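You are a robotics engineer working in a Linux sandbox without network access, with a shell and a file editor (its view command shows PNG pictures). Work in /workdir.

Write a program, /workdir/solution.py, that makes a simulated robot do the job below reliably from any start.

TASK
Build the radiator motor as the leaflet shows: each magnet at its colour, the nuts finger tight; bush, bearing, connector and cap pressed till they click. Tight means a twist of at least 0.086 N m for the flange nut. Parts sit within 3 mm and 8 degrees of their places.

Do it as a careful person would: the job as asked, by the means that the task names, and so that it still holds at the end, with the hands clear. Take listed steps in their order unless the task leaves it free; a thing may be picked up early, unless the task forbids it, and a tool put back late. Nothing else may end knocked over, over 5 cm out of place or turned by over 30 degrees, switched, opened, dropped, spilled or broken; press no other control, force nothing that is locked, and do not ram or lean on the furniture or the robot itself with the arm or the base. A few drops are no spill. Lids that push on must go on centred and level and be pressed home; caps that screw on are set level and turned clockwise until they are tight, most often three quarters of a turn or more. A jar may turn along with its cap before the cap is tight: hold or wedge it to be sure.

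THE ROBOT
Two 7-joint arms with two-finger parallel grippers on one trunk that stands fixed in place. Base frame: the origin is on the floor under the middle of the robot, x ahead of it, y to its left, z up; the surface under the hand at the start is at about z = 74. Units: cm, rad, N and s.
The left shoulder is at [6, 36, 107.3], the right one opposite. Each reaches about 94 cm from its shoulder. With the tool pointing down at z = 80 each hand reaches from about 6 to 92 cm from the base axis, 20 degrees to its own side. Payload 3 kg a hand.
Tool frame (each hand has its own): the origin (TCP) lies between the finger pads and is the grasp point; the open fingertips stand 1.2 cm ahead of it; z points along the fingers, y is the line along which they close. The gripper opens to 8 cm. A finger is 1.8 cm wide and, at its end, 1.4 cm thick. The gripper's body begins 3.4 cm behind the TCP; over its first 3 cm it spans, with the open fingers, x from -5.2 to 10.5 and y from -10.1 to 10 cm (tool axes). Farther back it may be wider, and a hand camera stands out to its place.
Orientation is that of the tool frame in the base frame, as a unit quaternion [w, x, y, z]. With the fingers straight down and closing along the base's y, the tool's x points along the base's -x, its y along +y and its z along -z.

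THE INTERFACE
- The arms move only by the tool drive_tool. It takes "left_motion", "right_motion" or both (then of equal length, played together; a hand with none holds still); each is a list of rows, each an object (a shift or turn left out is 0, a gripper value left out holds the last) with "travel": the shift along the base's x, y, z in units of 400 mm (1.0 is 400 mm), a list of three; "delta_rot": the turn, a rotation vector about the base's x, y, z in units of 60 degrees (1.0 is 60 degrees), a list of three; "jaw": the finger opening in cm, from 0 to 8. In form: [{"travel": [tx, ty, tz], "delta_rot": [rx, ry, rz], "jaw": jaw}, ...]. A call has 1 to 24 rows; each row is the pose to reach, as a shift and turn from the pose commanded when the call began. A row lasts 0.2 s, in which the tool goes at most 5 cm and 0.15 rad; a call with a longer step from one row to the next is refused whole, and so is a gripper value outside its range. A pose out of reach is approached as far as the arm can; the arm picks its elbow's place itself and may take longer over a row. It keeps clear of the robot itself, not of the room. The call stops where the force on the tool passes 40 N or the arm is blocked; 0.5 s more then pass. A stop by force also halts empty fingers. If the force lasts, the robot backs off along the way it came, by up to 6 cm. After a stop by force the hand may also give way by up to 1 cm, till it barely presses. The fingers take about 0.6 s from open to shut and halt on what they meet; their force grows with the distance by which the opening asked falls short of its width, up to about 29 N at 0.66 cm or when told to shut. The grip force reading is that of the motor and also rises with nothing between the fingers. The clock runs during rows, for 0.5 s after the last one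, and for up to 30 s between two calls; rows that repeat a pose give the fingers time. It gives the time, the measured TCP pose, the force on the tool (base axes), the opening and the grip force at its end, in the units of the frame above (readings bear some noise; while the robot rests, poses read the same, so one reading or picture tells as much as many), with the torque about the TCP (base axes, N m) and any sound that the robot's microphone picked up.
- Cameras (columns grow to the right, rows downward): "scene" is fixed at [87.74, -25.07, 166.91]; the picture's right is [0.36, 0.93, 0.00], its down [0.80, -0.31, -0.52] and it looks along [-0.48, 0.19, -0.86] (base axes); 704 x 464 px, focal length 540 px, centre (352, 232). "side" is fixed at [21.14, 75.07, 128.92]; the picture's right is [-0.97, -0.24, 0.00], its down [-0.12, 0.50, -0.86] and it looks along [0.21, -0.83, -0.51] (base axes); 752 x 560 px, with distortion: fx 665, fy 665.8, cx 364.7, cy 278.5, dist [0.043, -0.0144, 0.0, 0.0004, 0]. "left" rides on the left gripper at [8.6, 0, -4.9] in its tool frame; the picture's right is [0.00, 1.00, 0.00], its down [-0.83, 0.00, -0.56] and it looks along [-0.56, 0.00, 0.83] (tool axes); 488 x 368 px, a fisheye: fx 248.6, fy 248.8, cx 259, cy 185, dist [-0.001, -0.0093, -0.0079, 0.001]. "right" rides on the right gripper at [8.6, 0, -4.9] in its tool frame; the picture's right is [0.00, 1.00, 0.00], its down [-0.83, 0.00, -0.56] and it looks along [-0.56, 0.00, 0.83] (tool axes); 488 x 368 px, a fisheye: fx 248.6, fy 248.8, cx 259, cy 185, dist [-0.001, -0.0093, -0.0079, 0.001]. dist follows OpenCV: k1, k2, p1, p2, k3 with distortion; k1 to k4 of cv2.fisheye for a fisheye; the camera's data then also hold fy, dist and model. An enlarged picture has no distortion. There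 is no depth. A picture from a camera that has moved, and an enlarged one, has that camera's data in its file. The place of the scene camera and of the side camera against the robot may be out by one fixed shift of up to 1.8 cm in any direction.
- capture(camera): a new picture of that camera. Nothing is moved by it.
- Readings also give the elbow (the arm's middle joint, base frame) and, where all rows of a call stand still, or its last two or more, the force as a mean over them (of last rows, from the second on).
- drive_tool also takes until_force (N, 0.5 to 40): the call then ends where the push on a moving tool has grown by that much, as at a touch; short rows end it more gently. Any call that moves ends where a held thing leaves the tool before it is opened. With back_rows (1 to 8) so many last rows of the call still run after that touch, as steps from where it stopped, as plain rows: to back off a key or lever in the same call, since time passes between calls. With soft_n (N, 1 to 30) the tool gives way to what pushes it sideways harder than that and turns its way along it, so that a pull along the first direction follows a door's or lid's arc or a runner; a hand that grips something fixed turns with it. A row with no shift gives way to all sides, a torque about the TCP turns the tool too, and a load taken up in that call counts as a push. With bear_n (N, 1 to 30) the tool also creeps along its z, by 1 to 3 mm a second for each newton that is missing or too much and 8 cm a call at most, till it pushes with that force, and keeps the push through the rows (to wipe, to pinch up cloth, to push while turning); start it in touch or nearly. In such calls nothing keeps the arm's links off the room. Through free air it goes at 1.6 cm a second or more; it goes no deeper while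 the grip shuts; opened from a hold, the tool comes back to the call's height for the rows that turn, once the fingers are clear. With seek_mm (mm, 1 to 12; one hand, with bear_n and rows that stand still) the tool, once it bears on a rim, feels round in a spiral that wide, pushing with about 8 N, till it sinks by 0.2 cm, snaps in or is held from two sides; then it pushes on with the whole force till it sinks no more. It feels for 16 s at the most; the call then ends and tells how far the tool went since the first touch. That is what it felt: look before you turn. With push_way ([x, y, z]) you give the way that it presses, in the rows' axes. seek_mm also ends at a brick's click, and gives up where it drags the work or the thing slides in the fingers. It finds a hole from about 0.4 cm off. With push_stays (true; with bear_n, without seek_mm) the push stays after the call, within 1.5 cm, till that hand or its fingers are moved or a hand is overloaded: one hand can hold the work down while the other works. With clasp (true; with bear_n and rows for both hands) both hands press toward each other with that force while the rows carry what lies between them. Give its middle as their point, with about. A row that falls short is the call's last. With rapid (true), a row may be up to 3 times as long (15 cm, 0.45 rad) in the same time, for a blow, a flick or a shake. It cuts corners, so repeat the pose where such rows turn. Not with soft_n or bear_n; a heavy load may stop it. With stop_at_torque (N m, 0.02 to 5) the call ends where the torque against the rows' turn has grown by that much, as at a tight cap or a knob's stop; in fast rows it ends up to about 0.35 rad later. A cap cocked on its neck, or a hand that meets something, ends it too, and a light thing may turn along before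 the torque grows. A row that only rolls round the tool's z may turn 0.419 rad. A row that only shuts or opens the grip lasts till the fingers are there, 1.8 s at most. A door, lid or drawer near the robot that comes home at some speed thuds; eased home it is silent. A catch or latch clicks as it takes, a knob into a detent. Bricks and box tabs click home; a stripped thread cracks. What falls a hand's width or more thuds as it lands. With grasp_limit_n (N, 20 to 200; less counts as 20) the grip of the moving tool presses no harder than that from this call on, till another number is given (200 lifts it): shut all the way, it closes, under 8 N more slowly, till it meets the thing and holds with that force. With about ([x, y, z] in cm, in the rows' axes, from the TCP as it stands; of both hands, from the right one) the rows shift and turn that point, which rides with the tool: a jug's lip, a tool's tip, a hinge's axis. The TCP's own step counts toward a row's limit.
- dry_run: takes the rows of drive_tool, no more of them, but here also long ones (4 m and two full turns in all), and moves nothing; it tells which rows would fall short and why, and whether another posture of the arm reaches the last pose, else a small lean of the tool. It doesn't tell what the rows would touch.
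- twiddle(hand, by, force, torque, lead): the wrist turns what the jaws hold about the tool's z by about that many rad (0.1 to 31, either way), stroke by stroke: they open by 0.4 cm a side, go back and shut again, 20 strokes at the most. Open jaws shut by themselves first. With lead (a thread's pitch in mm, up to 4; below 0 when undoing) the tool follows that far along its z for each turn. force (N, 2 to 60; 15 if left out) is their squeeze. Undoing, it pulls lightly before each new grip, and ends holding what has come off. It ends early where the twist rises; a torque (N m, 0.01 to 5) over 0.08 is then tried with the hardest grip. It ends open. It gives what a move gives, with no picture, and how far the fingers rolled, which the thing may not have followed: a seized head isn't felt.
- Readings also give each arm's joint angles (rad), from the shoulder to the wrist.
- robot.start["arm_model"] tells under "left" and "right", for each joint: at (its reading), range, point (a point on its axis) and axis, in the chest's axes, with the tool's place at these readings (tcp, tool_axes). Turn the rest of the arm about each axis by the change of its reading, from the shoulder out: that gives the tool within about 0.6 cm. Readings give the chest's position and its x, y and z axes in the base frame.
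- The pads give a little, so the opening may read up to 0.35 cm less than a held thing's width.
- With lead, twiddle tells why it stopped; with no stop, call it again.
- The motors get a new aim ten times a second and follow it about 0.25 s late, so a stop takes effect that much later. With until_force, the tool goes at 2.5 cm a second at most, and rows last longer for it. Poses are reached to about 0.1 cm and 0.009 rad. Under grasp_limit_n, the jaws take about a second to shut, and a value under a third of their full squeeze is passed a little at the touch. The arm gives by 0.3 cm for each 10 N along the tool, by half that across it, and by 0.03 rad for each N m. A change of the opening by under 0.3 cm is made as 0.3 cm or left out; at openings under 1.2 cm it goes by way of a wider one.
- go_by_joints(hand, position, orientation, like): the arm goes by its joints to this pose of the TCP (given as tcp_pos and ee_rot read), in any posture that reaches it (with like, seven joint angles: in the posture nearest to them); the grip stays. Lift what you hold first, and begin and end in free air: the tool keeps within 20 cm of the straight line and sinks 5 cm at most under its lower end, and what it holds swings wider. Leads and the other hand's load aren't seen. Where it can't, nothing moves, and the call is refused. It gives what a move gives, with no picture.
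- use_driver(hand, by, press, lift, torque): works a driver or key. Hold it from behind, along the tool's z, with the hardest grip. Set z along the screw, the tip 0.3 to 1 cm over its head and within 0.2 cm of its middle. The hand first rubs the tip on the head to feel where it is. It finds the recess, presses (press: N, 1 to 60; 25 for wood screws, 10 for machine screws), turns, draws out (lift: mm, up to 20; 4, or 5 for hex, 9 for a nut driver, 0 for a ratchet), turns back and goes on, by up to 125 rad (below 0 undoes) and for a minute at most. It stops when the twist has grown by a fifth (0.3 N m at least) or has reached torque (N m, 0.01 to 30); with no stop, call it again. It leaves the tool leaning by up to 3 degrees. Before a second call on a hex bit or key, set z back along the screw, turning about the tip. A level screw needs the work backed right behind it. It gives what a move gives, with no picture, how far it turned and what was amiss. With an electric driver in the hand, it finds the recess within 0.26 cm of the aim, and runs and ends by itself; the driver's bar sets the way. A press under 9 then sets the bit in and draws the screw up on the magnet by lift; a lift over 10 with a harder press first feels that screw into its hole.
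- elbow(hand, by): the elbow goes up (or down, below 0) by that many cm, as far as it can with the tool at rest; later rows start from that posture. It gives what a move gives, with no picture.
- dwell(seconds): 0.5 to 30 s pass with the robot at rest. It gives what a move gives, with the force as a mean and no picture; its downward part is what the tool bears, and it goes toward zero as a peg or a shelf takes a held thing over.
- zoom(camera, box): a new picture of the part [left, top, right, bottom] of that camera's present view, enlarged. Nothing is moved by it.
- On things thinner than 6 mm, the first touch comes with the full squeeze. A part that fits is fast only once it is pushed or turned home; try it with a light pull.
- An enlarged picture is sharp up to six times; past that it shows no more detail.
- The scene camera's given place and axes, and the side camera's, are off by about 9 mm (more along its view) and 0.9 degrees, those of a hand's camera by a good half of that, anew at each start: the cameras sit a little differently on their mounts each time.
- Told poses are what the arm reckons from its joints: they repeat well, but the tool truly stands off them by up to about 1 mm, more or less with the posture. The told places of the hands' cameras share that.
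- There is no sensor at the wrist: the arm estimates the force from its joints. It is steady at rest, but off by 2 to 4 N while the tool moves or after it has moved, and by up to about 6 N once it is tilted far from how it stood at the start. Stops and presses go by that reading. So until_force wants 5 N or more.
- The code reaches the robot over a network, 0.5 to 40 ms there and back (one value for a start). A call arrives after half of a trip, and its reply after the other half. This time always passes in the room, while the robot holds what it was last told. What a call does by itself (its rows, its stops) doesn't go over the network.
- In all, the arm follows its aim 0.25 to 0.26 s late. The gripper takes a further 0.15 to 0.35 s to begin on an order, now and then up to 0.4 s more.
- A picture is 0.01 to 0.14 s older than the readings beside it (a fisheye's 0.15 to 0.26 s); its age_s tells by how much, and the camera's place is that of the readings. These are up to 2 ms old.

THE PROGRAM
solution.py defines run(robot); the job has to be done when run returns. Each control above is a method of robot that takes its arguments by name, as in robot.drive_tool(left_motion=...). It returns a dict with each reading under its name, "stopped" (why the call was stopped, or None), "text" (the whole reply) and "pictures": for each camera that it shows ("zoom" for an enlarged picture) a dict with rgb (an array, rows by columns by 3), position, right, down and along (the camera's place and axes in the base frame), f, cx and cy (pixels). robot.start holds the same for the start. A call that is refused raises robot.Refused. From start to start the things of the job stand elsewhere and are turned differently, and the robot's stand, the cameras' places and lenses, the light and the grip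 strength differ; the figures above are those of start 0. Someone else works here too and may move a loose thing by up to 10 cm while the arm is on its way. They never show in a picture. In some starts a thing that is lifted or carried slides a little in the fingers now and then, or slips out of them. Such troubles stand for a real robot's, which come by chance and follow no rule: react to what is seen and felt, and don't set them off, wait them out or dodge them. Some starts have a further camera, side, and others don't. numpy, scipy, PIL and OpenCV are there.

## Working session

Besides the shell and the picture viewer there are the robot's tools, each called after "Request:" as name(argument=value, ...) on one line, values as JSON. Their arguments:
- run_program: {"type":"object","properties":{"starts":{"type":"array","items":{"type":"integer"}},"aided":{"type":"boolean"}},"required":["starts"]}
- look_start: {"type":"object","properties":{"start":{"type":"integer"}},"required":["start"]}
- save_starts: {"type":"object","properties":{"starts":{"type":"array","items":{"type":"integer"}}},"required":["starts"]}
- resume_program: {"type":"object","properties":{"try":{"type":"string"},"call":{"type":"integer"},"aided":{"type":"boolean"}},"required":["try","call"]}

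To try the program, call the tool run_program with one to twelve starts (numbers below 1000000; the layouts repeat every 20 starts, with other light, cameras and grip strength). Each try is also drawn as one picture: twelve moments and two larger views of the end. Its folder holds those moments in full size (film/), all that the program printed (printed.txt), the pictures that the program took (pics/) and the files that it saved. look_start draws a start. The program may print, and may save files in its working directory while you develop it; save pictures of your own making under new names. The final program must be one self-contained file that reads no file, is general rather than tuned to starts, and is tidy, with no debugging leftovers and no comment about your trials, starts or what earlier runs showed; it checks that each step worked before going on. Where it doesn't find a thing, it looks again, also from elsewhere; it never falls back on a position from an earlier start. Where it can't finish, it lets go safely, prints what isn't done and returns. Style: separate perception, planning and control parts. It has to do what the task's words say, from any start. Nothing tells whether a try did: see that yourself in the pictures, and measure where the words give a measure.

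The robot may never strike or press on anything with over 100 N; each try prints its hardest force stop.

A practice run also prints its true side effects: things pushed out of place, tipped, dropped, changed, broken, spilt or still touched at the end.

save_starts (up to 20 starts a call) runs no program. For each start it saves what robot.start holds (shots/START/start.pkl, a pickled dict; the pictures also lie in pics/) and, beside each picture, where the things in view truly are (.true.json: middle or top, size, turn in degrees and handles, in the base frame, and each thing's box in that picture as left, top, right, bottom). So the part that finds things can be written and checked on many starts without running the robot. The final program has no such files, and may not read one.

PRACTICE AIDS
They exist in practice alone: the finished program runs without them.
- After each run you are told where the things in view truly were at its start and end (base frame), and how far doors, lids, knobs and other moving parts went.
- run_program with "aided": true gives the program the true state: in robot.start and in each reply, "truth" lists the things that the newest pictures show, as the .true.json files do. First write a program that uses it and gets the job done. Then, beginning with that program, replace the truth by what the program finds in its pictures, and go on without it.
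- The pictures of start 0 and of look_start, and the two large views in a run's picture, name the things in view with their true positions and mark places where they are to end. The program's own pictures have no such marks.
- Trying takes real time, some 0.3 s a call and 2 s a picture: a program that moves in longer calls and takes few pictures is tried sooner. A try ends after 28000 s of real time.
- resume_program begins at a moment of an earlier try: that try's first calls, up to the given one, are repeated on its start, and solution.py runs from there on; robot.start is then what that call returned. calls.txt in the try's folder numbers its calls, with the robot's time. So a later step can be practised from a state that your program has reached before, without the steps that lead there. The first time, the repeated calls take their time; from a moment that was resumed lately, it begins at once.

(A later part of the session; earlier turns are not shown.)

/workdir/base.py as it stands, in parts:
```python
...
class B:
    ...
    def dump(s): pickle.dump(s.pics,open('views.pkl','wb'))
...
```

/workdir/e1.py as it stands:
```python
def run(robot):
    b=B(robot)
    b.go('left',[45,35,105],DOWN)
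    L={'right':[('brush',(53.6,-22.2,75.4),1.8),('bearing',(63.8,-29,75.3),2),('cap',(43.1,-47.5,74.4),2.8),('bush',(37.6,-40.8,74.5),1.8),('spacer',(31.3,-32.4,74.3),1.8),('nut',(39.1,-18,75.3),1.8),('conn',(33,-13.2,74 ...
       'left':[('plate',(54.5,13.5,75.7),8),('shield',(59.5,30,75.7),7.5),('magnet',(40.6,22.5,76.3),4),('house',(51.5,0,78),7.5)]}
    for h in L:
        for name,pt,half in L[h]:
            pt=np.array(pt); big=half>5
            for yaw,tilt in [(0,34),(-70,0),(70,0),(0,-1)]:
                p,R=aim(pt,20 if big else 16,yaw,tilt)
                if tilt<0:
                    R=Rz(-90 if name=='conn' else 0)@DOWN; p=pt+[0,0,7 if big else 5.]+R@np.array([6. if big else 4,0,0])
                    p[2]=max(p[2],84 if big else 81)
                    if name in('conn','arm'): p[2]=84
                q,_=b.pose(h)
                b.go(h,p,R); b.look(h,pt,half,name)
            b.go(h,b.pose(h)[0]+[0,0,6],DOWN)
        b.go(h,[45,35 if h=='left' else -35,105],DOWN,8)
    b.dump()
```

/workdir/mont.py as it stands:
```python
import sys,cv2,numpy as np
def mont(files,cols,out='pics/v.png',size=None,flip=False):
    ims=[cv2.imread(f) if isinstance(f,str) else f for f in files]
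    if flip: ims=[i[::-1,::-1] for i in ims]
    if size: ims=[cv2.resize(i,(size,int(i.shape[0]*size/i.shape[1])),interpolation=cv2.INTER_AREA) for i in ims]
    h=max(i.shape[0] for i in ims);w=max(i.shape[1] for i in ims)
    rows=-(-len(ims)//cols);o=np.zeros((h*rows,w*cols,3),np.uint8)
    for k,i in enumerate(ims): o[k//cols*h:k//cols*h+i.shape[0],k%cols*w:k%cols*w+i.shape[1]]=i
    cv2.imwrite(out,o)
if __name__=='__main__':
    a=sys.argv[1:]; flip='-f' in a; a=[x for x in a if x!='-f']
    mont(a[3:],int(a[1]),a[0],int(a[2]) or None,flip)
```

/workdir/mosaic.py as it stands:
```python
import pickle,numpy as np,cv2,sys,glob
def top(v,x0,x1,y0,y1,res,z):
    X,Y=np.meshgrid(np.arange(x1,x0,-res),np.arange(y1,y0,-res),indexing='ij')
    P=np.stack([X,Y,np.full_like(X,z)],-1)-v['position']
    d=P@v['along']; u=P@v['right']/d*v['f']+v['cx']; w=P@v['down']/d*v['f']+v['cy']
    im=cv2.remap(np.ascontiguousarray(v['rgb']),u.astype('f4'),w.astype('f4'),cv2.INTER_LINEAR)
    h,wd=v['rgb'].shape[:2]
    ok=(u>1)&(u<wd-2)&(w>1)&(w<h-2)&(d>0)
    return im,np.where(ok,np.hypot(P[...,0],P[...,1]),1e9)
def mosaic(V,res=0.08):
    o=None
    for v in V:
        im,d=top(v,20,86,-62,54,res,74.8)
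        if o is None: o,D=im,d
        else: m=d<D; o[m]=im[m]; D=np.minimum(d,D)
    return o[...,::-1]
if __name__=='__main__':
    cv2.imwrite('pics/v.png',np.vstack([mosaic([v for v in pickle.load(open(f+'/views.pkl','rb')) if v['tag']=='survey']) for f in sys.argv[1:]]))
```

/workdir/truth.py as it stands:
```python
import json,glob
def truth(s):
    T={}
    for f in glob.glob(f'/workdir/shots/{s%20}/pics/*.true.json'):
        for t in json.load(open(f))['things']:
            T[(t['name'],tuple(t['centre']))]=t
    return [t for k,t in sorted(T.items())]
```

Request:
run_program(starts=[0])

```text
start 0: the program ran to its end; ended at 184 s after 129 calls; force stops 0; side effects: none; picture: runs/007_start0/film.png
truly, at the start (base frame, cm): red field magnet middle [43.3, 31.3, 76.3], turned 77.0 degrees; blue field magnet middle [40.6, 22.5, 76.3], turned -90.0 degrees; red field magnet middle [32.8, 13.8, 74.7], turned 10.0 degrees; blue field magnet middle [31.9, 20.0, 75.4], turned -147.0 degrees; rewound armature middle [33.7, -7.0, 77.5], turned -2.0 degrees; brush plate middle [54.5, 13.5, 75.7], turned -90.0 degrees; carbon brush middle [57.2, -32.5, 75.4], turned -75.0 degrees; carbon brush middle [34.4, -0.4, 75.1], turned 177.0 degrees; carbon brush middle [63.6, -17.1, 75.4], turned -68.0 degrees; carbon brush middle [53.6, -22.2, 75.4], turned 164.0 degrees; nylon spacer middle [31.3, -32.4, 74.3], turned -118.0 degrees; motor end shield middle [59.5, 30.0, 75.7], turned -64.0 degrees; bronze bush middle [37.6, -40.8, 74.5], turned 112.0 degrees; shaft bearing middle [63.8, -29.0, 75.3], turned 56.0 degrees; flange nut middle [39.1, -18.0, 75.3], turned -90.0 degrees; flange nut middle [30.8, -19.7, 74.4], turned 4.0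 degrees
truly, at the end (base frame, cm): red field magnet middle [43.3, 31.3, 76.3], turned 77.0 degrees; blue field magnet middle [40.6, 22.5, 76.3], turned -90.0 degrees; red field magnet middle [32.8, 13.8, 74.7], turned 10.0 degrees; blue field magnet middle [31.9, 20.0, 75.4], turned -147.0 degrees; rewound armature middle [33.7, -7.0, 77.5], turned -2.0 degrees; brush plate middle [54.5, 13.5, 75.7], turned -90.0 degrees; carbon brush middle [57.2, -32.5, 75.4], turned -75.0 degrees; carbon brush middle [34.4, -0.4, 75.1], turned 177.0 degrees; carbon brush middle [63.6, -17.1, 75.4], turned -68.0 degrees; carbon brush middle [53.6, -22.2, 75.4], turned 164.0 degrees; nylon spacer middle [31.3, -32.4, 74.3], turned -118.0 degrees; motor end shield middle [59.5, 30.0, 75.7], turned -64.0 degrees; bronze bush middle [37.6, -40.8, 74.5], turned 112.0 degrees; shaft bearing middle [63.8, -29.0, 75.3], turned 56.0 degrees; flange nut middle [39.1, -18.0, 75.3], turned -90.0 degrees; flange nut middle [30.8, -19.7, 74.4], turned 4.0 degrees
```

```bash
cd /workdir; d=$(ls -d runs/*|tail -1); python3 mont.py -f pics/v.png 8 230 $(ls $d/pics/*zoom.png | head -28)
```

```text
(no output)
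```

View /workdir/pics/v.png

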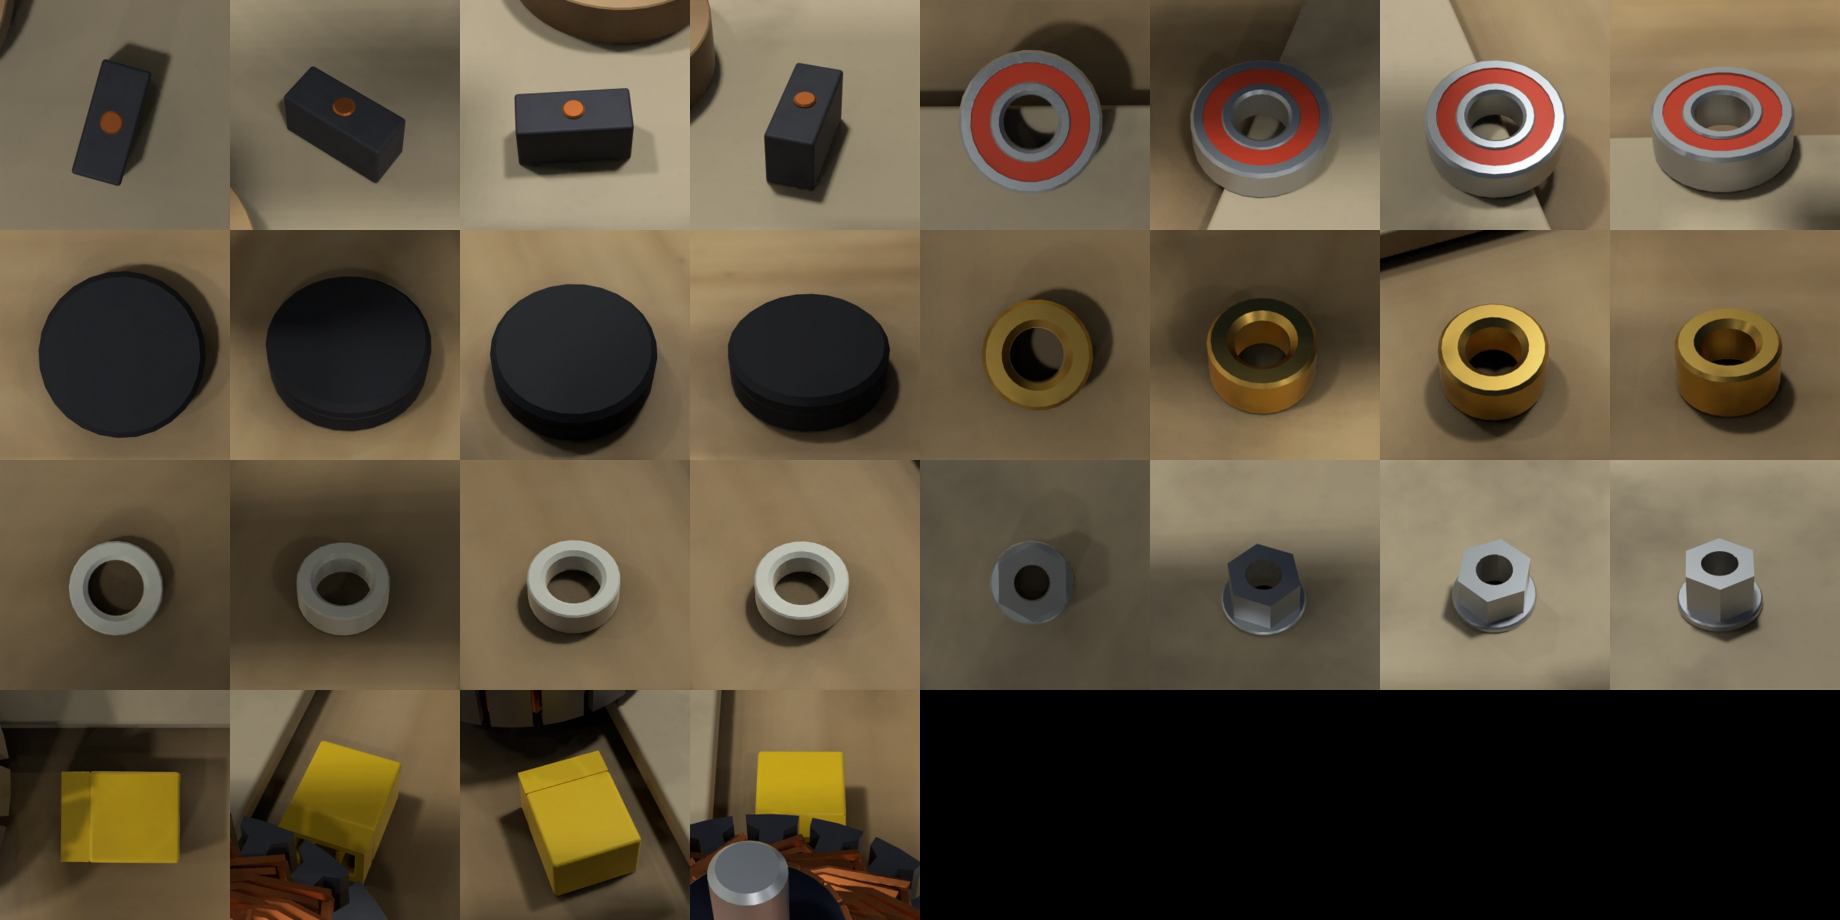

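```bash
cd /workdir; d=$(ls -d runs/*|tail -1); Z=($(ls $d/pics/*zoom.png)); python3 mont.py -f pics/v.png 4 440 ${Z[28]} ${Z[29]} ${Z[31]} ${Z[33]} ${Z[40]} ${Z[41]} ${Z[42]} ${Z[43]} ${Z[44]} ${Z[45]} ${Z[48]} ${Z[50]} 
```

```text
(no output)
```

View /workdir/pics/v.png

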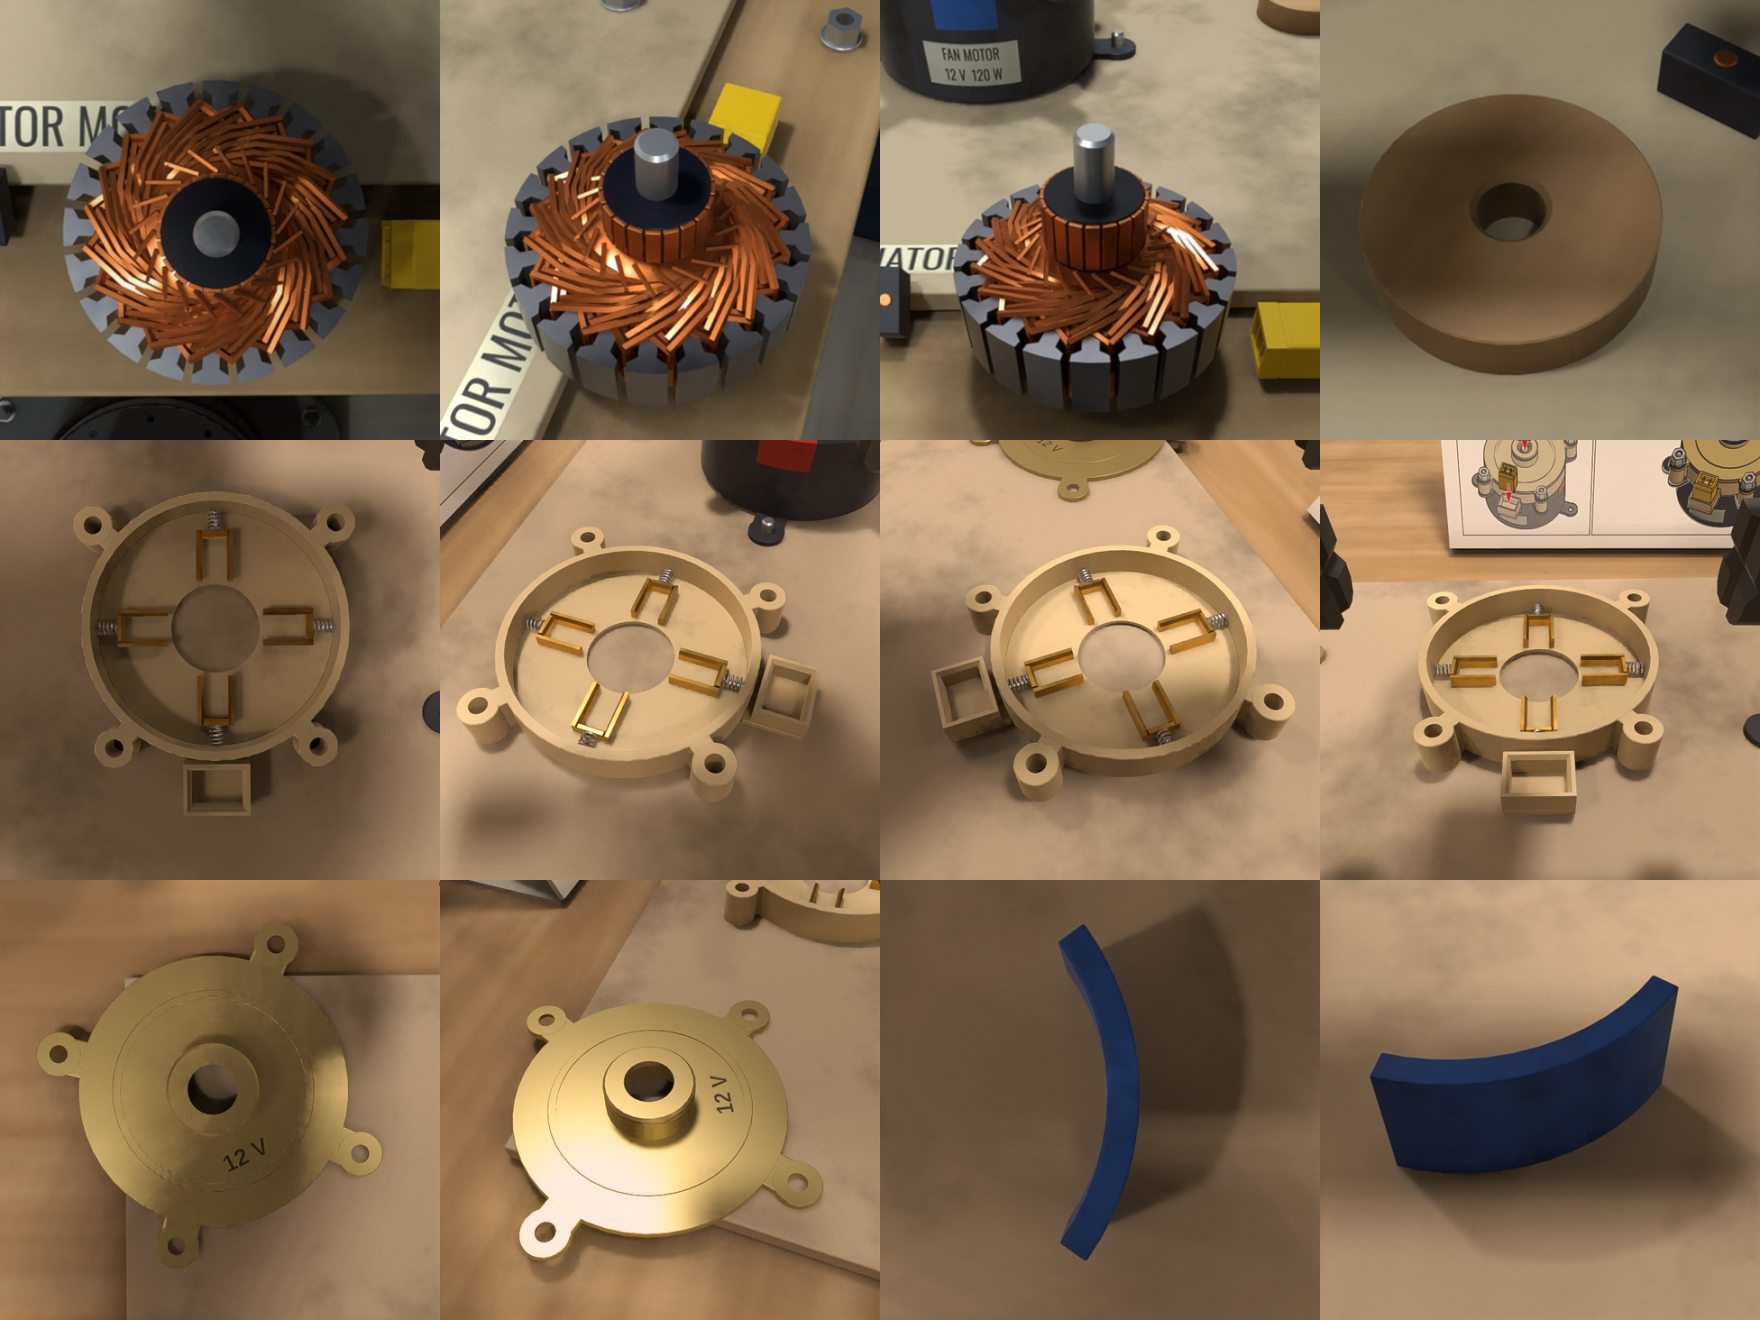

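```bash
mkdir -p /workdir/src && cd /workdir
cat > src/a_geometry.py <<'E'
"""Builds the radiator motor of the leaflet with two arms and their hand cameras.

Units are cm, rad, N and s; poses are 4x4 matrices. The file has five parts:
geometry, shapes, perception, planning and control.
"""
import itertools

import cv2
import numpy as np
from scipy import ndimage
from scipy.spatial.transform import Rotation

# =============================================================================
# Geometry
# =============================================================================

X, Y, Z = np.eye(3)
DEG = np.pi / 180


def vec(*values):
    return np.array(values, float)


def unit(v):
    return np.asarray(v, float) / (np.linalg.norm(v, axis=-1, keepdims=True) + 1e-12)


def turn(rotvec):
    return cv2.Rodrigues(np.asarray(rotvec, float))[0]


def turn_of(R):
    return Rotation.from_matrix(R).as_rotvec()


def pose(position=(0, 0, 0), R=None):
    T = np.eye(4)
    T[:3, 3] = position
    if R is not None:
        T[:3, :3] = R
    return T


def spin(angle, axis=Z):
    return pose(R=turn(angle * axis))


def inverse(T):
    return pose(-T[:3, :3].T @ T[:3, 3], T[:3, :3].T)


def apply(T, points):
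    return np.asarray(points, float) @ T[:3, :3].T + T[:3, 3]


def shifted(T, shift):
    return pose(T[:3, 3] + shift, T[:3, :3])


def nudged(T, x):
    """T shifted by x[:3] and turned about its own origin by x[3:], in the outer axes."""
    return pose(T[:3, 3] + x[:3], turn(x[3:6]) @ T[:3, :3])


def angle_between(a, b):
    return float(np.arccos(np.clip(unit(a) @ unit(b), -1, 1)))


def turn_between(a, b):
    """The shortest rotation that takes direction a to direction b."""
    axis = np.cross(a, b)
    if np.linalg.norm(axis) < 1e-9:
        axis = np.cross(a, X if abs(unit(a)[0]) < 0.9 else Y)
    return turn(unit(axis) * angle_between(a, b))


def heading(v):
    return float(np.arctan2(v[1], v[0]))


def bearing(angle):
    return vec(np.cos(angle), np.sin(angle), 0)


def wrap(angle, period=2 * np.pi):
    return (angle + period / 2) % period - period / 2


def flat_distance(a, b):
    return float(np.hypot(a[0] - b[0], a[1] - b[1]))


class Solid:
    """A convex body between planes, optionally cut down to an annulus about a vertical axis."""

    def __init__(self, normals, offsets, centre=None, radii=None):
        self.normals, self.offsets = np.array(normals, float), np.array(offsets, float)
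        self.centre, self.radii = centre, radii
        self.curves = []
        self.walls = []

    def hides(self, points, eye, slack=0.012):
        """Which of the points have this body between them and the eye."""
        rays = eye - points
        room = self.offsets - slack - points @ self.normals.T
        rate = rays @ self.normals.T
        rate = np.where(np.abs(rate) < 1e-9, 1e-9, rate)
        cross = room / rate
        enter = np.maximum(np.where(rate < 0, cross, 0).max(1), 0)
        leave = np.minimum(np.where(rate > 0, cross, 1).min(1), 1)
        hit = enter < leave
        if self.radii is None or not hit.any():
            return hit
        start, step = points[:, :2] - self.centre, rays[:, :2]
        nearest = -(start * step).sum(1) / ((step * step).sum(1) + 1e-12)

        def radius(t):
            return np.linalg.norm(start + step * t[:, None], axis=1)

        least = radius(np.minimum(np.maximum(nearest, enter), leave))
        most = np.maximum(radius(enter), radius(leave))
        return hit & (least < self.radii[1] - slack) & (most > self.radii[0] + slack)

    def contains(self, points, margin=0.0):
        inside = (points @ self.normals.T <= self.offsets + margin).all(1)
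        if self.radii is not None:
            r = np.linalg.norm(points[:, :2] - self.centre, axis=1)
            inside &= (r <= self.radii[1] + margin) & (r >= self.radii[0] - margin)
        return inside


def segment(a, b):
    a, b = np.array(a, float), np.array(b, float)
    return np.linalg.norm(b - a), lambda s: a + s[:, None] * (b - a)


def arc(radius, z, centre=(0, 0), span=(0, 2 * np.pi)):
    def curve(s):
        a = span[0] + s * (span[1] - span[0])
        return np.stack([centre[0] + radius * np.cos(a), centre[1] + radius * np.sin(a), 0 * a + z], 1)

    return radius * (span[1] - span[0]), curve


def ring(inner, outer, low, high, centre=(0, 0), span=None):
    """A tube along z (a rod if inner is 0), or the sector of it within span."""
    normals, offsets = [Z, -Z], [high, -low]
    centre = np.array(centre, float)
    if span:
        normals += [bearing(span[0] - np.pi / 2), bearing(span[1] + np.pi / 2)]
        offsets += [n[:2] @ centre for n in normals[2:]]
    solid = Solid(normals, offsets, centre, (inner if inner else -1.0, outer))
    reach = span or (0, 2 * np.pi)
    solid.curves = [arc(r, z, centre, reach) for r in (inner, outer) if r for z in (low, high)]
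    solid.walls = [(outer, low, high, reach)]
    for a in span or ():
        corners = [vec(*centre, z) + r * bearing(a)
                   for r, z in ((inner, low), (outer, low), (outer, high), (inner, high))]
        solid.curves += [segment(corners[i - 1], corners[i]) for i in range(4)]
    return solid


def prism(outline, low, high):
    """An upright body over a convex outline given counter-clockwise."""
    corners = [vec(x, y, 0) for x, y in outline]
    sides = list(zip(corners, corners[1:] + corners[:1]))
    normals = [unit(np.cross(b - a, Z)) for a, b in sides]
    solid = Solid(normals + [Z, -Z], [n @ a for n, (a, _) in zip(normals, sides)] + [high, -low])
    for a, b in sides:
        solid.curves += [segment(a + low * Z, b + low * Z), segment(a + high * Z, b + high * Z),
                         segment(a + low * Z, a + high * Z)]
    return solid


def block(xs, ys, zs, angle=0.0):
    outline = [(xs[0], ys[0], 0), (xs[1], ys[0], 0), (xs[1], ys[1], 0), (xs[0], ys[1], 0)]
    return prism(apply(spin(angle), outline)[:, :2], *zs)


def plain(solid):
    """The same body, as one that only hides things and shows no edge of its own."""
    solid.curves, solid.walls = [], []
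    return solid


class Shape:
    """Solids and painted lines, with the edges sampled for fitting to pictures."""

    def __init__(self, solids, lines=(), spacing=0.1):
        self.solids, self.spacing = solids, spacing
        points, tangents = [], []
        for owner, curves in [(s, s.curves) for s in solids] + [(None, lines)]:
            for length, curve in curves:
                count = max(1, int(length / spacing + 0.37))
                s = (np.arange(count) + 0.5) / count
                p = curve(s)
                free = np.ones(count, bool)
                for other in solids:
                    if owner is not None and other is not owner:
                        free &= ~other.contains(p, 0.004)
                points.append(p[free])
                tangents.append(unit(curve(s + 1e-3) - curve(s - 1e-3))[free])
        self.points, self.tangents = np.concatenate(points), np.concatenate(tangents)
        self.middle = (self.points.min(0) + self.points.max(0)) / 2
        self.radius = float(np.linalg.norm(self.points - self.middle, axis=1).max())

    def hides(self, points, eye):
        hidden = np.zeros(len(points), bool)
        for solid in self.solids:
            hidden |= solid.hides(points, eye)
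        return hidden

    def contains(self, points, margin=0.0):
        return np.any([solid.contains(points, margin) for solid in self.solids], axis=0)

    def edges(self, eye):
        """All edge points and their directions, with the outlines of round walls seen from the eye."""
        points, tangents = [self.points], [self.tangents]
        for solid in self.solids:
            for radius, low, high, span in solid.walls:
                away = eye[:2] - solid.centre
                count = int((high - low) / self.spacing + 0.37)
                if np.linalg.norm(away) <= radius or not count:
                    continue
                for side in (-1, 1):
                    a = heading(away) + side * np.arccos(radius / np.linalg.norm(away))
                    if (a - span[0]) % (2 * np.pi) <= span[1] - span[0]:
                        z = low + (high - low) * (np.arange(count) + 0.5) / count
                        points.append(vec(*solid.centre, 0) + radius * bearing(a) + z[:, None] * Z)
                        tangents.append(np.tile(Z, (count, 1)))
        return np.concatenate(points), np.concatenate(tangents)
E
cat > src/c_fit.py <<'E'

# =============================================================================
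# Perception: pictures and the fitting of shapes to their edges
# =============================================================================

CAMERA_LEAN = np.arctan2(0.5626, 0.8267)
MOUNT = pose((8.6, 0, -4.9), turn(-CAMERA_LEAN * Y) @ turn(np.pi / 2 * Z))


def told_camera(picture):
    axes = np.stack([picture["right"], picture["down"], picture["along"]], 1)
    return pose(picture["position"], Rotation.from_matrix(axes).as_matrix())


class View:
    """An enlarged picture of a hand camera, with the pose of the tool that carried it."""

    def __init__(self, picture, mount, opening):
        self.rgb = np.asarray(picture["rgb"], np.float32)
        self.f, self.centre = picture["f"], vec(picture["cx"], picture["cy"]) - 0.5
        self.size = vec(*self.rgb.shape[1::-1])
        self.tool = told_camera(picture) @ inverse(MOUNT)
        self.opening = opening
        self.set_mount(mount)
        self._slopes = None

    def set_mount(self, mount):
        self.camera = self.tool @ mount
        self.eye = self.camera[:3, 3]

    def pixels(self, local):
        return local[..., :2] / np.maximum(local[..., 2:], 1e-3) * self.f + self.centre

    def project(self, points):
        return self.pixels(apply(inverse(self.camera), points))

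    def ray(self, pixels):
        xy = (np.asarray(pixels, float) - self.centre) / self.f
        return unit(np.concatenate([xy, np.ones_like(xy[..., :1])], -1) @ self.camera[:3, :3].T)

    def on_level(self, pixels, z):
        rays = self.ray(pixels)
        return self.eye + rays * (z - self.eye[2]) / rays[..., 2:]

    def scale(self, point):
        """Pixels per cm at a point."""
        return self.f / max(apply(inverse(self.camera), point)[2], 1.0)

    def within(self, pixels, border=2):
        return ((pixels >= border) & (pixels <= self.size - 1 - border)).all(-1)

    def colours(self, points):
        return sample(self.rgb, self.project(points)[None])[0]

    @property
    def slopes(self):
        """Colour gradients along columns and rows, relative to the local brightness."""
        if self._slopes is None:
            smooth = cv2.GaussianBlur(self.rgb, (0, 0), 1.0)
            level = cv2.GaussianBlur(smooth.mean(2), (0, 0), 5)[..., None] + 30
            self._slopes = [cv2.Sobel(smooth, -1, dx, 1 - dx) / (8 * level) for dx in (1, 0)]
        return self._slopes


def sample(image, pixels):
    pixels = pixels.astype(np.float32)
    return cv2.remap(image, pixels[..., 0], pixels[..., 1], cv2.INTER_LINEAR)


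def edge_strength(gx, gy, nx, ny):
    across = np.linalg.norm(gx * nx + gy * ny, axis=-1)
    along = np.linalg.norm(gy * nx - gx * ny, axis=-1)
    return across, np.maximum(across - 1.5 * along, 0)


def saturated(strength):
    return strength ** 2 / (strength ** 2 + 0.022 ** 2)


def visible_edges(shape, T, view, others=()):
    """Edge points of the shape that the view shows: in shape axes, as pixels, and their pixel normals."""
    points, tangents = shape.edges(apply(inverse(T), view.eye))
    relative = inverse(view.camera) @ T
    local = apply(relative, points)
    pixels = view.pixels(local)
    step = view.pixels(local + 0.01 * tangents @ relative[:3, :3].T) - pixels
    length = np.linalg.norm(step, axis=1) * local[:, 2] / (0.01 * view.f)
    keep = np.flatnonzero(view.within(pixels, 3) & (local[:, 2] > 1) & (length > 0.3))
    for other, place in [(shape, T), (fingers(view.opening), view.tool), *others]:
        if len(keep):
            back = inverse(place)
            keep = keep[~other.hides(apply(back @ T, points[keep]), apply(back, view.eye))]
    return points[keep], pixels[keep], unit(step[keep][:, ::-1] * (1, -1))


def edge_candidates(view, pixels, normals, reach):
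    """Offsets and strengths of the picture's edges on the normal through each pixel."""
    steps = np.arange(-reach - 1, reach + 2)
    where = pixels[:, None] + steps[None, :, None] * normals[:, None]
    gx, gy = (sample(g, where) for g in view.slopes)
    across, clean = edge_strength(gx, gy, normals[:, None, :1], normals[:, None, 1:])
    before, at, after = across[:, :-2], across[:, 1:-1], across[:, 2:]
    strength = np.where((at > before) & (at >= after), saturated(clean[:, 1:-1]), 0)
    offsets = steps[1:-1] + np.clip(0.5 * (after - before) / (2 * at - before - after + 1e-9), -0.5, 0.5)
    best = np.argsort(-strength * np.exp(-0.5 * (offsets / reach) ** 2), axis=1)[:, :5]
    return np.take_along_axis(offsets, best, 1), np.take_along_axis(strength, best, 1)


def align(views, shape, place, x, spread, slack, others=(), mounted=None):
    """Moves parameters x until the shape at place(x) lies on the edges of all views.

    spread says how far each parameter is expected to be from zero and slack how far (cm) the
    edges may be off to begin with; mounted(x), if given, is the camera mount to fit as well.
    """
    x = np.array(x, float)
    prior = np.diag(1 / np.square(spread))

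    def relative(view, x):
        return inverse(view.tool @ mounted(x) if mounted else view.camera) @ place(x)

    for stage in (slack, max(slack / 3, 0.03), 0.02):
        rates, offsets, strengths, scales = [], [], [], []
        for view in views:
            if mounted:
                view.set_mount(mounted(x))
            T = place(x)
            points, pixels, normals = visible_edges(shape, T, view, others)
            if not len(points):
                continue
            scale = view.scale(apply(T, shape.middle))
            found = edge_candidates(view, pixels, normals, int(max(4, 2 * stage * scale)))
            moved = [view.pixels(apply(relative(view, x + 1e-4 * e), points)) for e in np.eye(len(x))]
            rates.append(np.stack([((m - pixels) * normals).sum(1) for m in moved], 1) / 1e-4)
            offsets.append(found[0])
            strengths.append(found[1])
            scales.append(np.full(len(points), scale))
        if not rates:
            break
        rates, offsets, strengths, scales = map(np.concatenate, (rates, offsets, strengths, scales))
        step = np.zeros(len(x))
        for width in np.geomspace(stage, stage / 3, 8):
            sigma = np.maximum(width * scales, 0.9)
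            gap = offsets - (rates @ step)[:, None]
            weight = strengths * np.exp(-0.5 * (gap / sigma[:, None]) ** 2)
            total = weight.sum(1)
            aim = (weight * offsets).sum(1) / (total + 1e-9)
            weighted = rates * (total / (total + 0.2) / (2 * sigma) ** 2)[:, None]
            step = np.linalg.solve(weighted.T @ rates + prior, weighted.T @ aim - prior @ x)
        x += step
    return x


def edge_match(views, shape, T, others=()):
    """The share of the shape's visible edges that the views confirm."""
    hits = [np.zeros(5)]
    for view in views:
        points, pixels, normals = visible_edges(shape, T, view, others)
        if len(points):
            sigma = max(1.0, 0.022 * view.scale(apply(T, shape.middle)))
            offsets, strengths = edge_candidates(view, pixels, normals, int(3 * sigma) + 1)
            hits.append((strengths * np.exp(-0.5 * (offsets / sigma) ** 2)).max(1))
    return float(np.concatenate(hits).mean())


def fit(views, shape, T, shift=(1, 1, 1), twist=(0.3, 0.3, 0.3), slack=0.15, others=(), axes=None):
    """Refines pose T; shift and twist give the expected error along and about the axes."""
    axes = np.eye(3) if axes is None else axes
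    centre = pose(shape.middle)
    spread = np.r_[shift, twist].astype(float)
    free = np.flatnonzero(spread)

    def place(x):
        full = np.zeros(6)
        full[free] = x
        return nudged(T @ centre, np.r_[axes @ full[:3], axes @ full[3:]]) @ inverse(centre)

    found = place(align(views, shape, place, np.zeros(len(free)), spread[free], slack, others))
    return found, edge_match(views, shape, found, others)


def search(view, shape, guesses, reach, others=(), keep=3, grain=0.05):
    """Slides each guessed pose level by up to reach; returns the best (score, pose) pairs."""
    shrink = max(1.0, grain * view.scale(apply(guesses[0], shape.middle)))
    size = tuple(int(round(s / shrink)) for s in view.size)
    factor = view.size / size
    radius = int(reach * view.scale(apply(guesses[0], shape.middle)) / shrink) + 1
    maps = []
    for a in np.arange(8) * np.pi / 8:
        strength = saturated(edge_strength(*view.slopes, np.float32(np.cos(a)), np.float32(np.sin(a)))[1])
        strength = cv2.dilate(strength, np.ones((2 * int(shrink / 2) + 1,) * 2, np.uint8))
        small = cv2.GaussianBlur(cv2.resize(strength, size, interpolation=cv2.INTER_AREA), (0, 0), 0.7)
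        maps.append(np.pad(small - 0.7 * cv2.blur(small, (13, 13)), radius + 1))
    windows = np.lib.stride_tricks.sliding_window_view(np.stack(maps), (2 * radius + 1,) * 2, (1, 2))
    found = []
    for T in guesses:
        _, pixels, normals = visible_edges(shape, T, view, others)
        if len(pixels) < 8:
            continue
        pick = slice(None, None, len(pixels) // 260 + 1)
        cells = np.round((pixels[pick] + 0.5) / factor - 0.5).astype(int) + 1
        bins = np.round(np.arctan2(normals[pick, 1], normals[pick, 0]) / (np.pi / 8)).astype(int) % 8
        scores = windows[bins, cells[:, 1], cells[:, 0]].mean(0)
        row, column = np.unravel_index(scores.argmax(), scores.shape)
        middle = apply(T, shape.middle)
        target = view.on_level(view.project(middle) + (vec(column, row) - radius) * factor, middle[2])
        found.append((float(scores.max()), shifted(T, target - middle)))
    return sorted(found, key=lambda pair: -pair[0])[:keep]
E
cat > src/b_shapes.py <<'E'
def fingers(opening):
    return Shape([block((-.9,.9),(opening/2,opening/2+1.4),(-1,1.2)),block((-.9,.9),(-opening/2-1.4,-opening/2),(-1,1.2))],spacing=5)
E
cat > dev.py <<'E'
import glob,pickle,time,sys,os
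_src=''.join(open(f).read() for f in sorted(glob.glob('/workdir/src/*.py')))
exec(compile(_src,'ALL','exec'))
from mont import mont
np.set_printoptions(suppress=True,linewidth=200,precision=3)
def load(run,tag=None,hand=None,mount=None):
    out=[]
    for p in pickle.load(open(glob.glob(f'/workdir/runs/{run}*/views.pkl')[0],'rb')):
        if (tag is None or p['tag']==tag) and (hand is None or p['hand']==hand):
            m=MOUNT if mount is None else mount[p['hand']]
            v=View(p,m,p['opening']); v.hand=p['hand']; v.tag=p['tag']; out.append(v)
    return out
def draw(view,items,others=(),k=1,gain=None,flip=True):
    g=gain or min(2.5,230/np.percentile(view.rgb,97))
    im=np.clip(view.rgb[...,::-1]*g,0,255).astype(np.uint8)
    im=cv2.resize(im,None,fx=k,fy=k,interpolation=cv2.INTER_CUBIC)
    for (shape,T),c in zip(items,[(0,255,0),(255,0,255),(255,255,0),(0,0,255)]*9):
        _,px,_=visible_edges(shape,T,view,others)
        for p in px: cv2.circle(im,tuple(np.round(((p+.5)*k-.5)*16).astype(int)),14,c,-1,cv2.LINE_AA,4)
    return np.ascontiguousarray(im[::-1,::-1]) if flip else im
def profile_map(views,T,rs,zs,angles=None):
    a=np.arange(90)*4*DEG if angles is None else angles
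    M=np.zeros((len(zs),len(rs)))
    for v in views:
        for i,z in enumerate(zs):
            P=np.stack([rs[:,None]*np.cos(a),rs[:,None]*np.sin(a),z+0*rs[:,None]*a],-1)
            Q=P+0.01*np.stack([-np.sin(a),np.cos(a),0*a],-1)
            p=v.project(apply(T,P)); n=unit((v.project(apply(T,Q))-p)[...,::-1]*(1,-1))
            gx,gy=(sample(g,p) for g in v.slopes)
            e=edge_strength(gx,gy,n[...,:1],n[...,1:])[1]
            M[i]+=(e/(e+.06)).mean(1)
    return M/len(views)
def peaks(M,rs,zs,n=12):
    pk=np.argwhere((M==ndimage.maximum_filter(M,(9,3))))
    pk=sorted(pk,key=lambda p:-M[p[0],p[1]])[:n]
    return [(round(float(rs[j]),2),round(float(zs[i]),2),round(float(M[i,j]),2)) for i,j in pk]
def topview(v,T,z,half,res):
    g=np.arange(half,-half,-res)-res/2
    Xg,Yg=np.meshgrid(g,g,indexing='ij')
    im=sample(v.rgb,v.project(apply(T,np.stack([Xg,Yg,0*Xg+z],-1))))
    return np.clip(im[...,::-1]*min(2.5,230/np.percentile(v.rgb,97)),0,255).astype(np.uint8)
E
cat > t1.py <<'E'
from dev import *
print(MOUNT)
for h in ('right','left'):
    V=load('004','cal',h)
    ring0=Shape([ring(1.0,1.25,0.55,0.6)])
    # ring centre in each view, then a rough mount from it
    obs=[]
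    for v in V:
        s,T=search(v,ring0,[pose((51.5,0,74.9))],1.5)[0]; T,m=fit([v],ring0,T,twist=(0,0,0)); obs.append(v.project(apply(T,(0,0,.6))))
    from scipy.optimize import least_squares
    def res(x):
        r=[]
        for v,o in zip(V,obs): v.set_mount(nudged(MOUNT,x[:6])); r+=list(v.project(x[6:9])-o)
        return np.r_[r,x[:3]/.5,x[3:6]/.01]
    o=least_squares(res,np.r_[np.zeros(6),51.5,0,75.5]); print(h,o.x,o.fun[:16].round(1)); res(o.x)
    T=pose((o.x[6],o.x[7],74.9)); rs=np.arange(.6,5.6,.02); zs=np.arange(-.5,5,.04)
    print(peaks(profile_map(V,T,rs,zs),rs,zs))
E
python3 t1.py
```

```text
[[ 0.    -0.827 -0.563  8.6  ]
 [ 1.     0.     0.     0.   ]
 [ 0.    -0.563  0.827 -4.9  ]
 [ 0.     0.     0.     1.   ]]
right [-0.189  0.071 -0.299  0.006  0.007  0.005 52.098 -1.876 75.552] [-0.7 -0.6 -1.4 -0.8  2.1  3.3  2.4 -0.8 -0.8 -1.1 -0.1  1.6 -0.6 -1.1 -0.7 -0.4]
[(1.26, 0.98, 0.73), (1.4, 0.78, 0.71), (1.1, 0.7, 0.71), (1.32, 0.62, 0.7), (1.28, 0.5, 0.7), (4.86, 4.38, 0.55), (4.96, 4.58, 0.49), (5.08, 4.22, 0.47), (4.18, 1.18, 0.34), (5.12, 0.06, 0.32), (5.22, 0.38, 0.31), (4.4, 0.1, 0.31)]
left [ 0.09  -0.116  0.071 -0.003  0.002  0.004 52.063 -1.967 75.369] [-0.1 -3.  -4.6 -2.8  2.9  4.1  3.5  1.7 -2.4  0.2  0.6  2.2  1.  -2.9 -0.8  0.6]
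[(1.3, 0.7, 0.69), (1.22, 0.46, 0.68), (1.08, 0.66, 0.66), (1.14, 0.5, 0.66), (1.32, 0.3, 0.65), (1.42, 0.5, 0.6), (4.9, 4.42, 0.49), (5.14, 4.38, 0.47), (5.1, 4.3, 0.46), (4.7, 4.86, 0.35), (4.22, 1.14, 0.28), (1.08, 4.5, 0.27)]
```

```bash
cd /workdir; cat >> dev.py <<'E'
def tune(views,build,params,Ts,free=None,mounts=None,slack=0.1,iters=4,pose_spread=(1,1,1,.02,.02,.3),others=()):
    """Fit shape params (dict), poses Ts (dict keyed by view.key) and optionally mounts (dict by hand)."""
    names=list(free if free is not None else params); params=dict(params); keys=list(Ts); hs=list(mounts or [])
    n=len(names)+6*len(keys)+6*len(hs)
    for it in range(iters):
        stage=max(0.02,slack/2**it)
        S=build(**params); D=[build(**{**params,k:params[k]+1e-4}) for k in names]
        R,O,W,SC=[],[],[],[]
        for v in views:
            if mounts: v.set_mount(mounts[v.hand])
            T=Ts[v.key]; eye=apply(inverse(T),v.eye)
            pts,px,nr=visible_edges(S,T,v,others)
            allp,_=S.edges(eye); idx=[int(np.argmin(((allp-p)**2).sum(1))) for p in pts]
            J=np.zeros((len(pts),n))
            for j,d in enumerate(D):
                q=d.edges(eye)[0]
                if len(q)!=len(allp):
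                    from scipy.spatial import cKDTree
                    dd,ii=cKDTree(q).query(pts); q=np.where(dd[:,None]<1e-3,q[ii],pts)
                else: q=q[idx]
                J[:,j]=((v.project(apply(T,q))-px)*nr).sum(1)/1e-4
            for j in range(6):
                e=np.eye(6)[j]*1e-4
                J[:,len(names)+6*keys.index(v.key)+j]=((v.project(apply(nudged(T,e),pts))-px)*nr).sum(1)/1e-4
                if mounts: J[:,len(names)+6*len(keys)+6*hs.index(v.hand)+j]=((v.pixels(apply(inverse(v.tool@nudged(mounts[v.hand],e))@T,pts))-px)*nr).sum(1)/1e-4
            sc=v.scale(T[:3,3]); o,s=edge_candidates(v,px,nr,int(max(4,2*stage*sc)))
            R.append(J);O.append(o);W.append(s);SC.append(np.full(len(pts),sc))
        R,O,W,SC=map(np.concatenate,(R,O,W,SC))
        prior=np.diag(1/np.square(np.r_[[0.1]*len(names),list(pose_spread)*len(keys),[.5,.5,.5,.01,.01,.01]*len(hs)]))
        step=np.zeros(n)
        for width in np.geomspace(stage,stage/3,10):
            sg=np.maximum(width*SC,.9); gap=O-(R@step)[:,None]; w=W*np.exp(-.5*(gap/sg[:,None])**2); t=w.sum(1)
            aim=(w*O).sum(1)/(t+1e-9); A=R*(t/(t+.2)/(2*sg)**2)[:,None]
            step=np.linalg.solve(A.T@R+prior,A.T@aim)
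        for j,k in enumerate(names): params[k]+=step[j]
        for j,k in enumerate(keys): Ts[k]=nudged(Ts[k],step[len(names)+6*j:][:6])
        for j,h in enumerate(hs): mounts[h]=nudged(mounts[h],step[len(names)+6*len(keys)+6*j:][:6])
    for v in views:
        if mounts: v.set_mount(mounts[v.hand])
    return {k:round(float(x),3) for k,x in params.items()}
def show(T): return np.r_[T[:3,3],turn_of(T[:3,:3])/DEG].round(2)
E
cat > t1.py <<'E'
from dev import *
V=load('004','cal')+load('007','house')
for v in V: v.key=v.hand
M={'right':nudged(MOUNT,vec(-0.189,0.071,-0.299,0.006,0.007,0.005)),'left':nudged(MOUNT,vec(0.09,-0.116,0.071,-0.003,0.002,0.004))}
Ts={'right':pose((52.1,-1.9,74.9)),'left':pose((52.06,-1.95,74.9))}
def H(ri,ro,h,a,b,zr,zf,rl,zl):
    return Shape([ring(ri,ro,0,h),ring(a,b,zf,zr),plain(ring(0,ri,0,zf)),ring(rl,ri,zf,zl)],spacing=.2)
p=dict(ri=4.86,ro=5.1,h=4.35,a=1.05,b=1.3,zr=.65,zf=.3,rl=4.2,zl=1.15)
p=tune(V,H,p,Ts,mounts=M,slack=.2,iters=7);print(p)
for h in M: print(h,show(Ts[h]),show(M[h]@inverse(MOUNT))[3:],M[h][:3,3])
print([round(edge_match([v],H(**p),Ts[v.key]),2) for v in V])
pickle.dump((M,Ts),open('cal0.pkl','wb'))
mont([draw(V[1],[(H(**p),Ts['right'])],k=1.7),topview(V[0],Ts['right'],4.4,7,14/830)],2)
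E
time python3 t1.py
```

```text
{'ri': 4.832, 'ro': 4.831, 'h': 4.721, 'a': 1.112, 'b': 1.374, 'zr': 1.139, 'zf': 0.3, 'rl': 4.173, 'zl': 1.521}
right [52.13 -1.87 74.65 -0.09 -0.02  7.94] [-0.02  0.02  0.77] [ 8.289  0.132 -4.886]
left [52.11 -2.04 74.52 -0.06  0.02 -7.89] [-0.43 -0.25  0.31] [ 8.328 -0.198 -4.092]
[0.74, 0.7, 0.7, 0.51, 0.72, 0.55, 0.69, 0.76, 0.76, 0.56, 0.67, 0.68, 0.76, 0.52, 0.67, 0.57, 0.24, 0.48, 0.45, 0.57, 0.69, 0.66, 0.73, 0.63]
real	0m3.415s
user	0m4.157s
sys	0m0.327s
```

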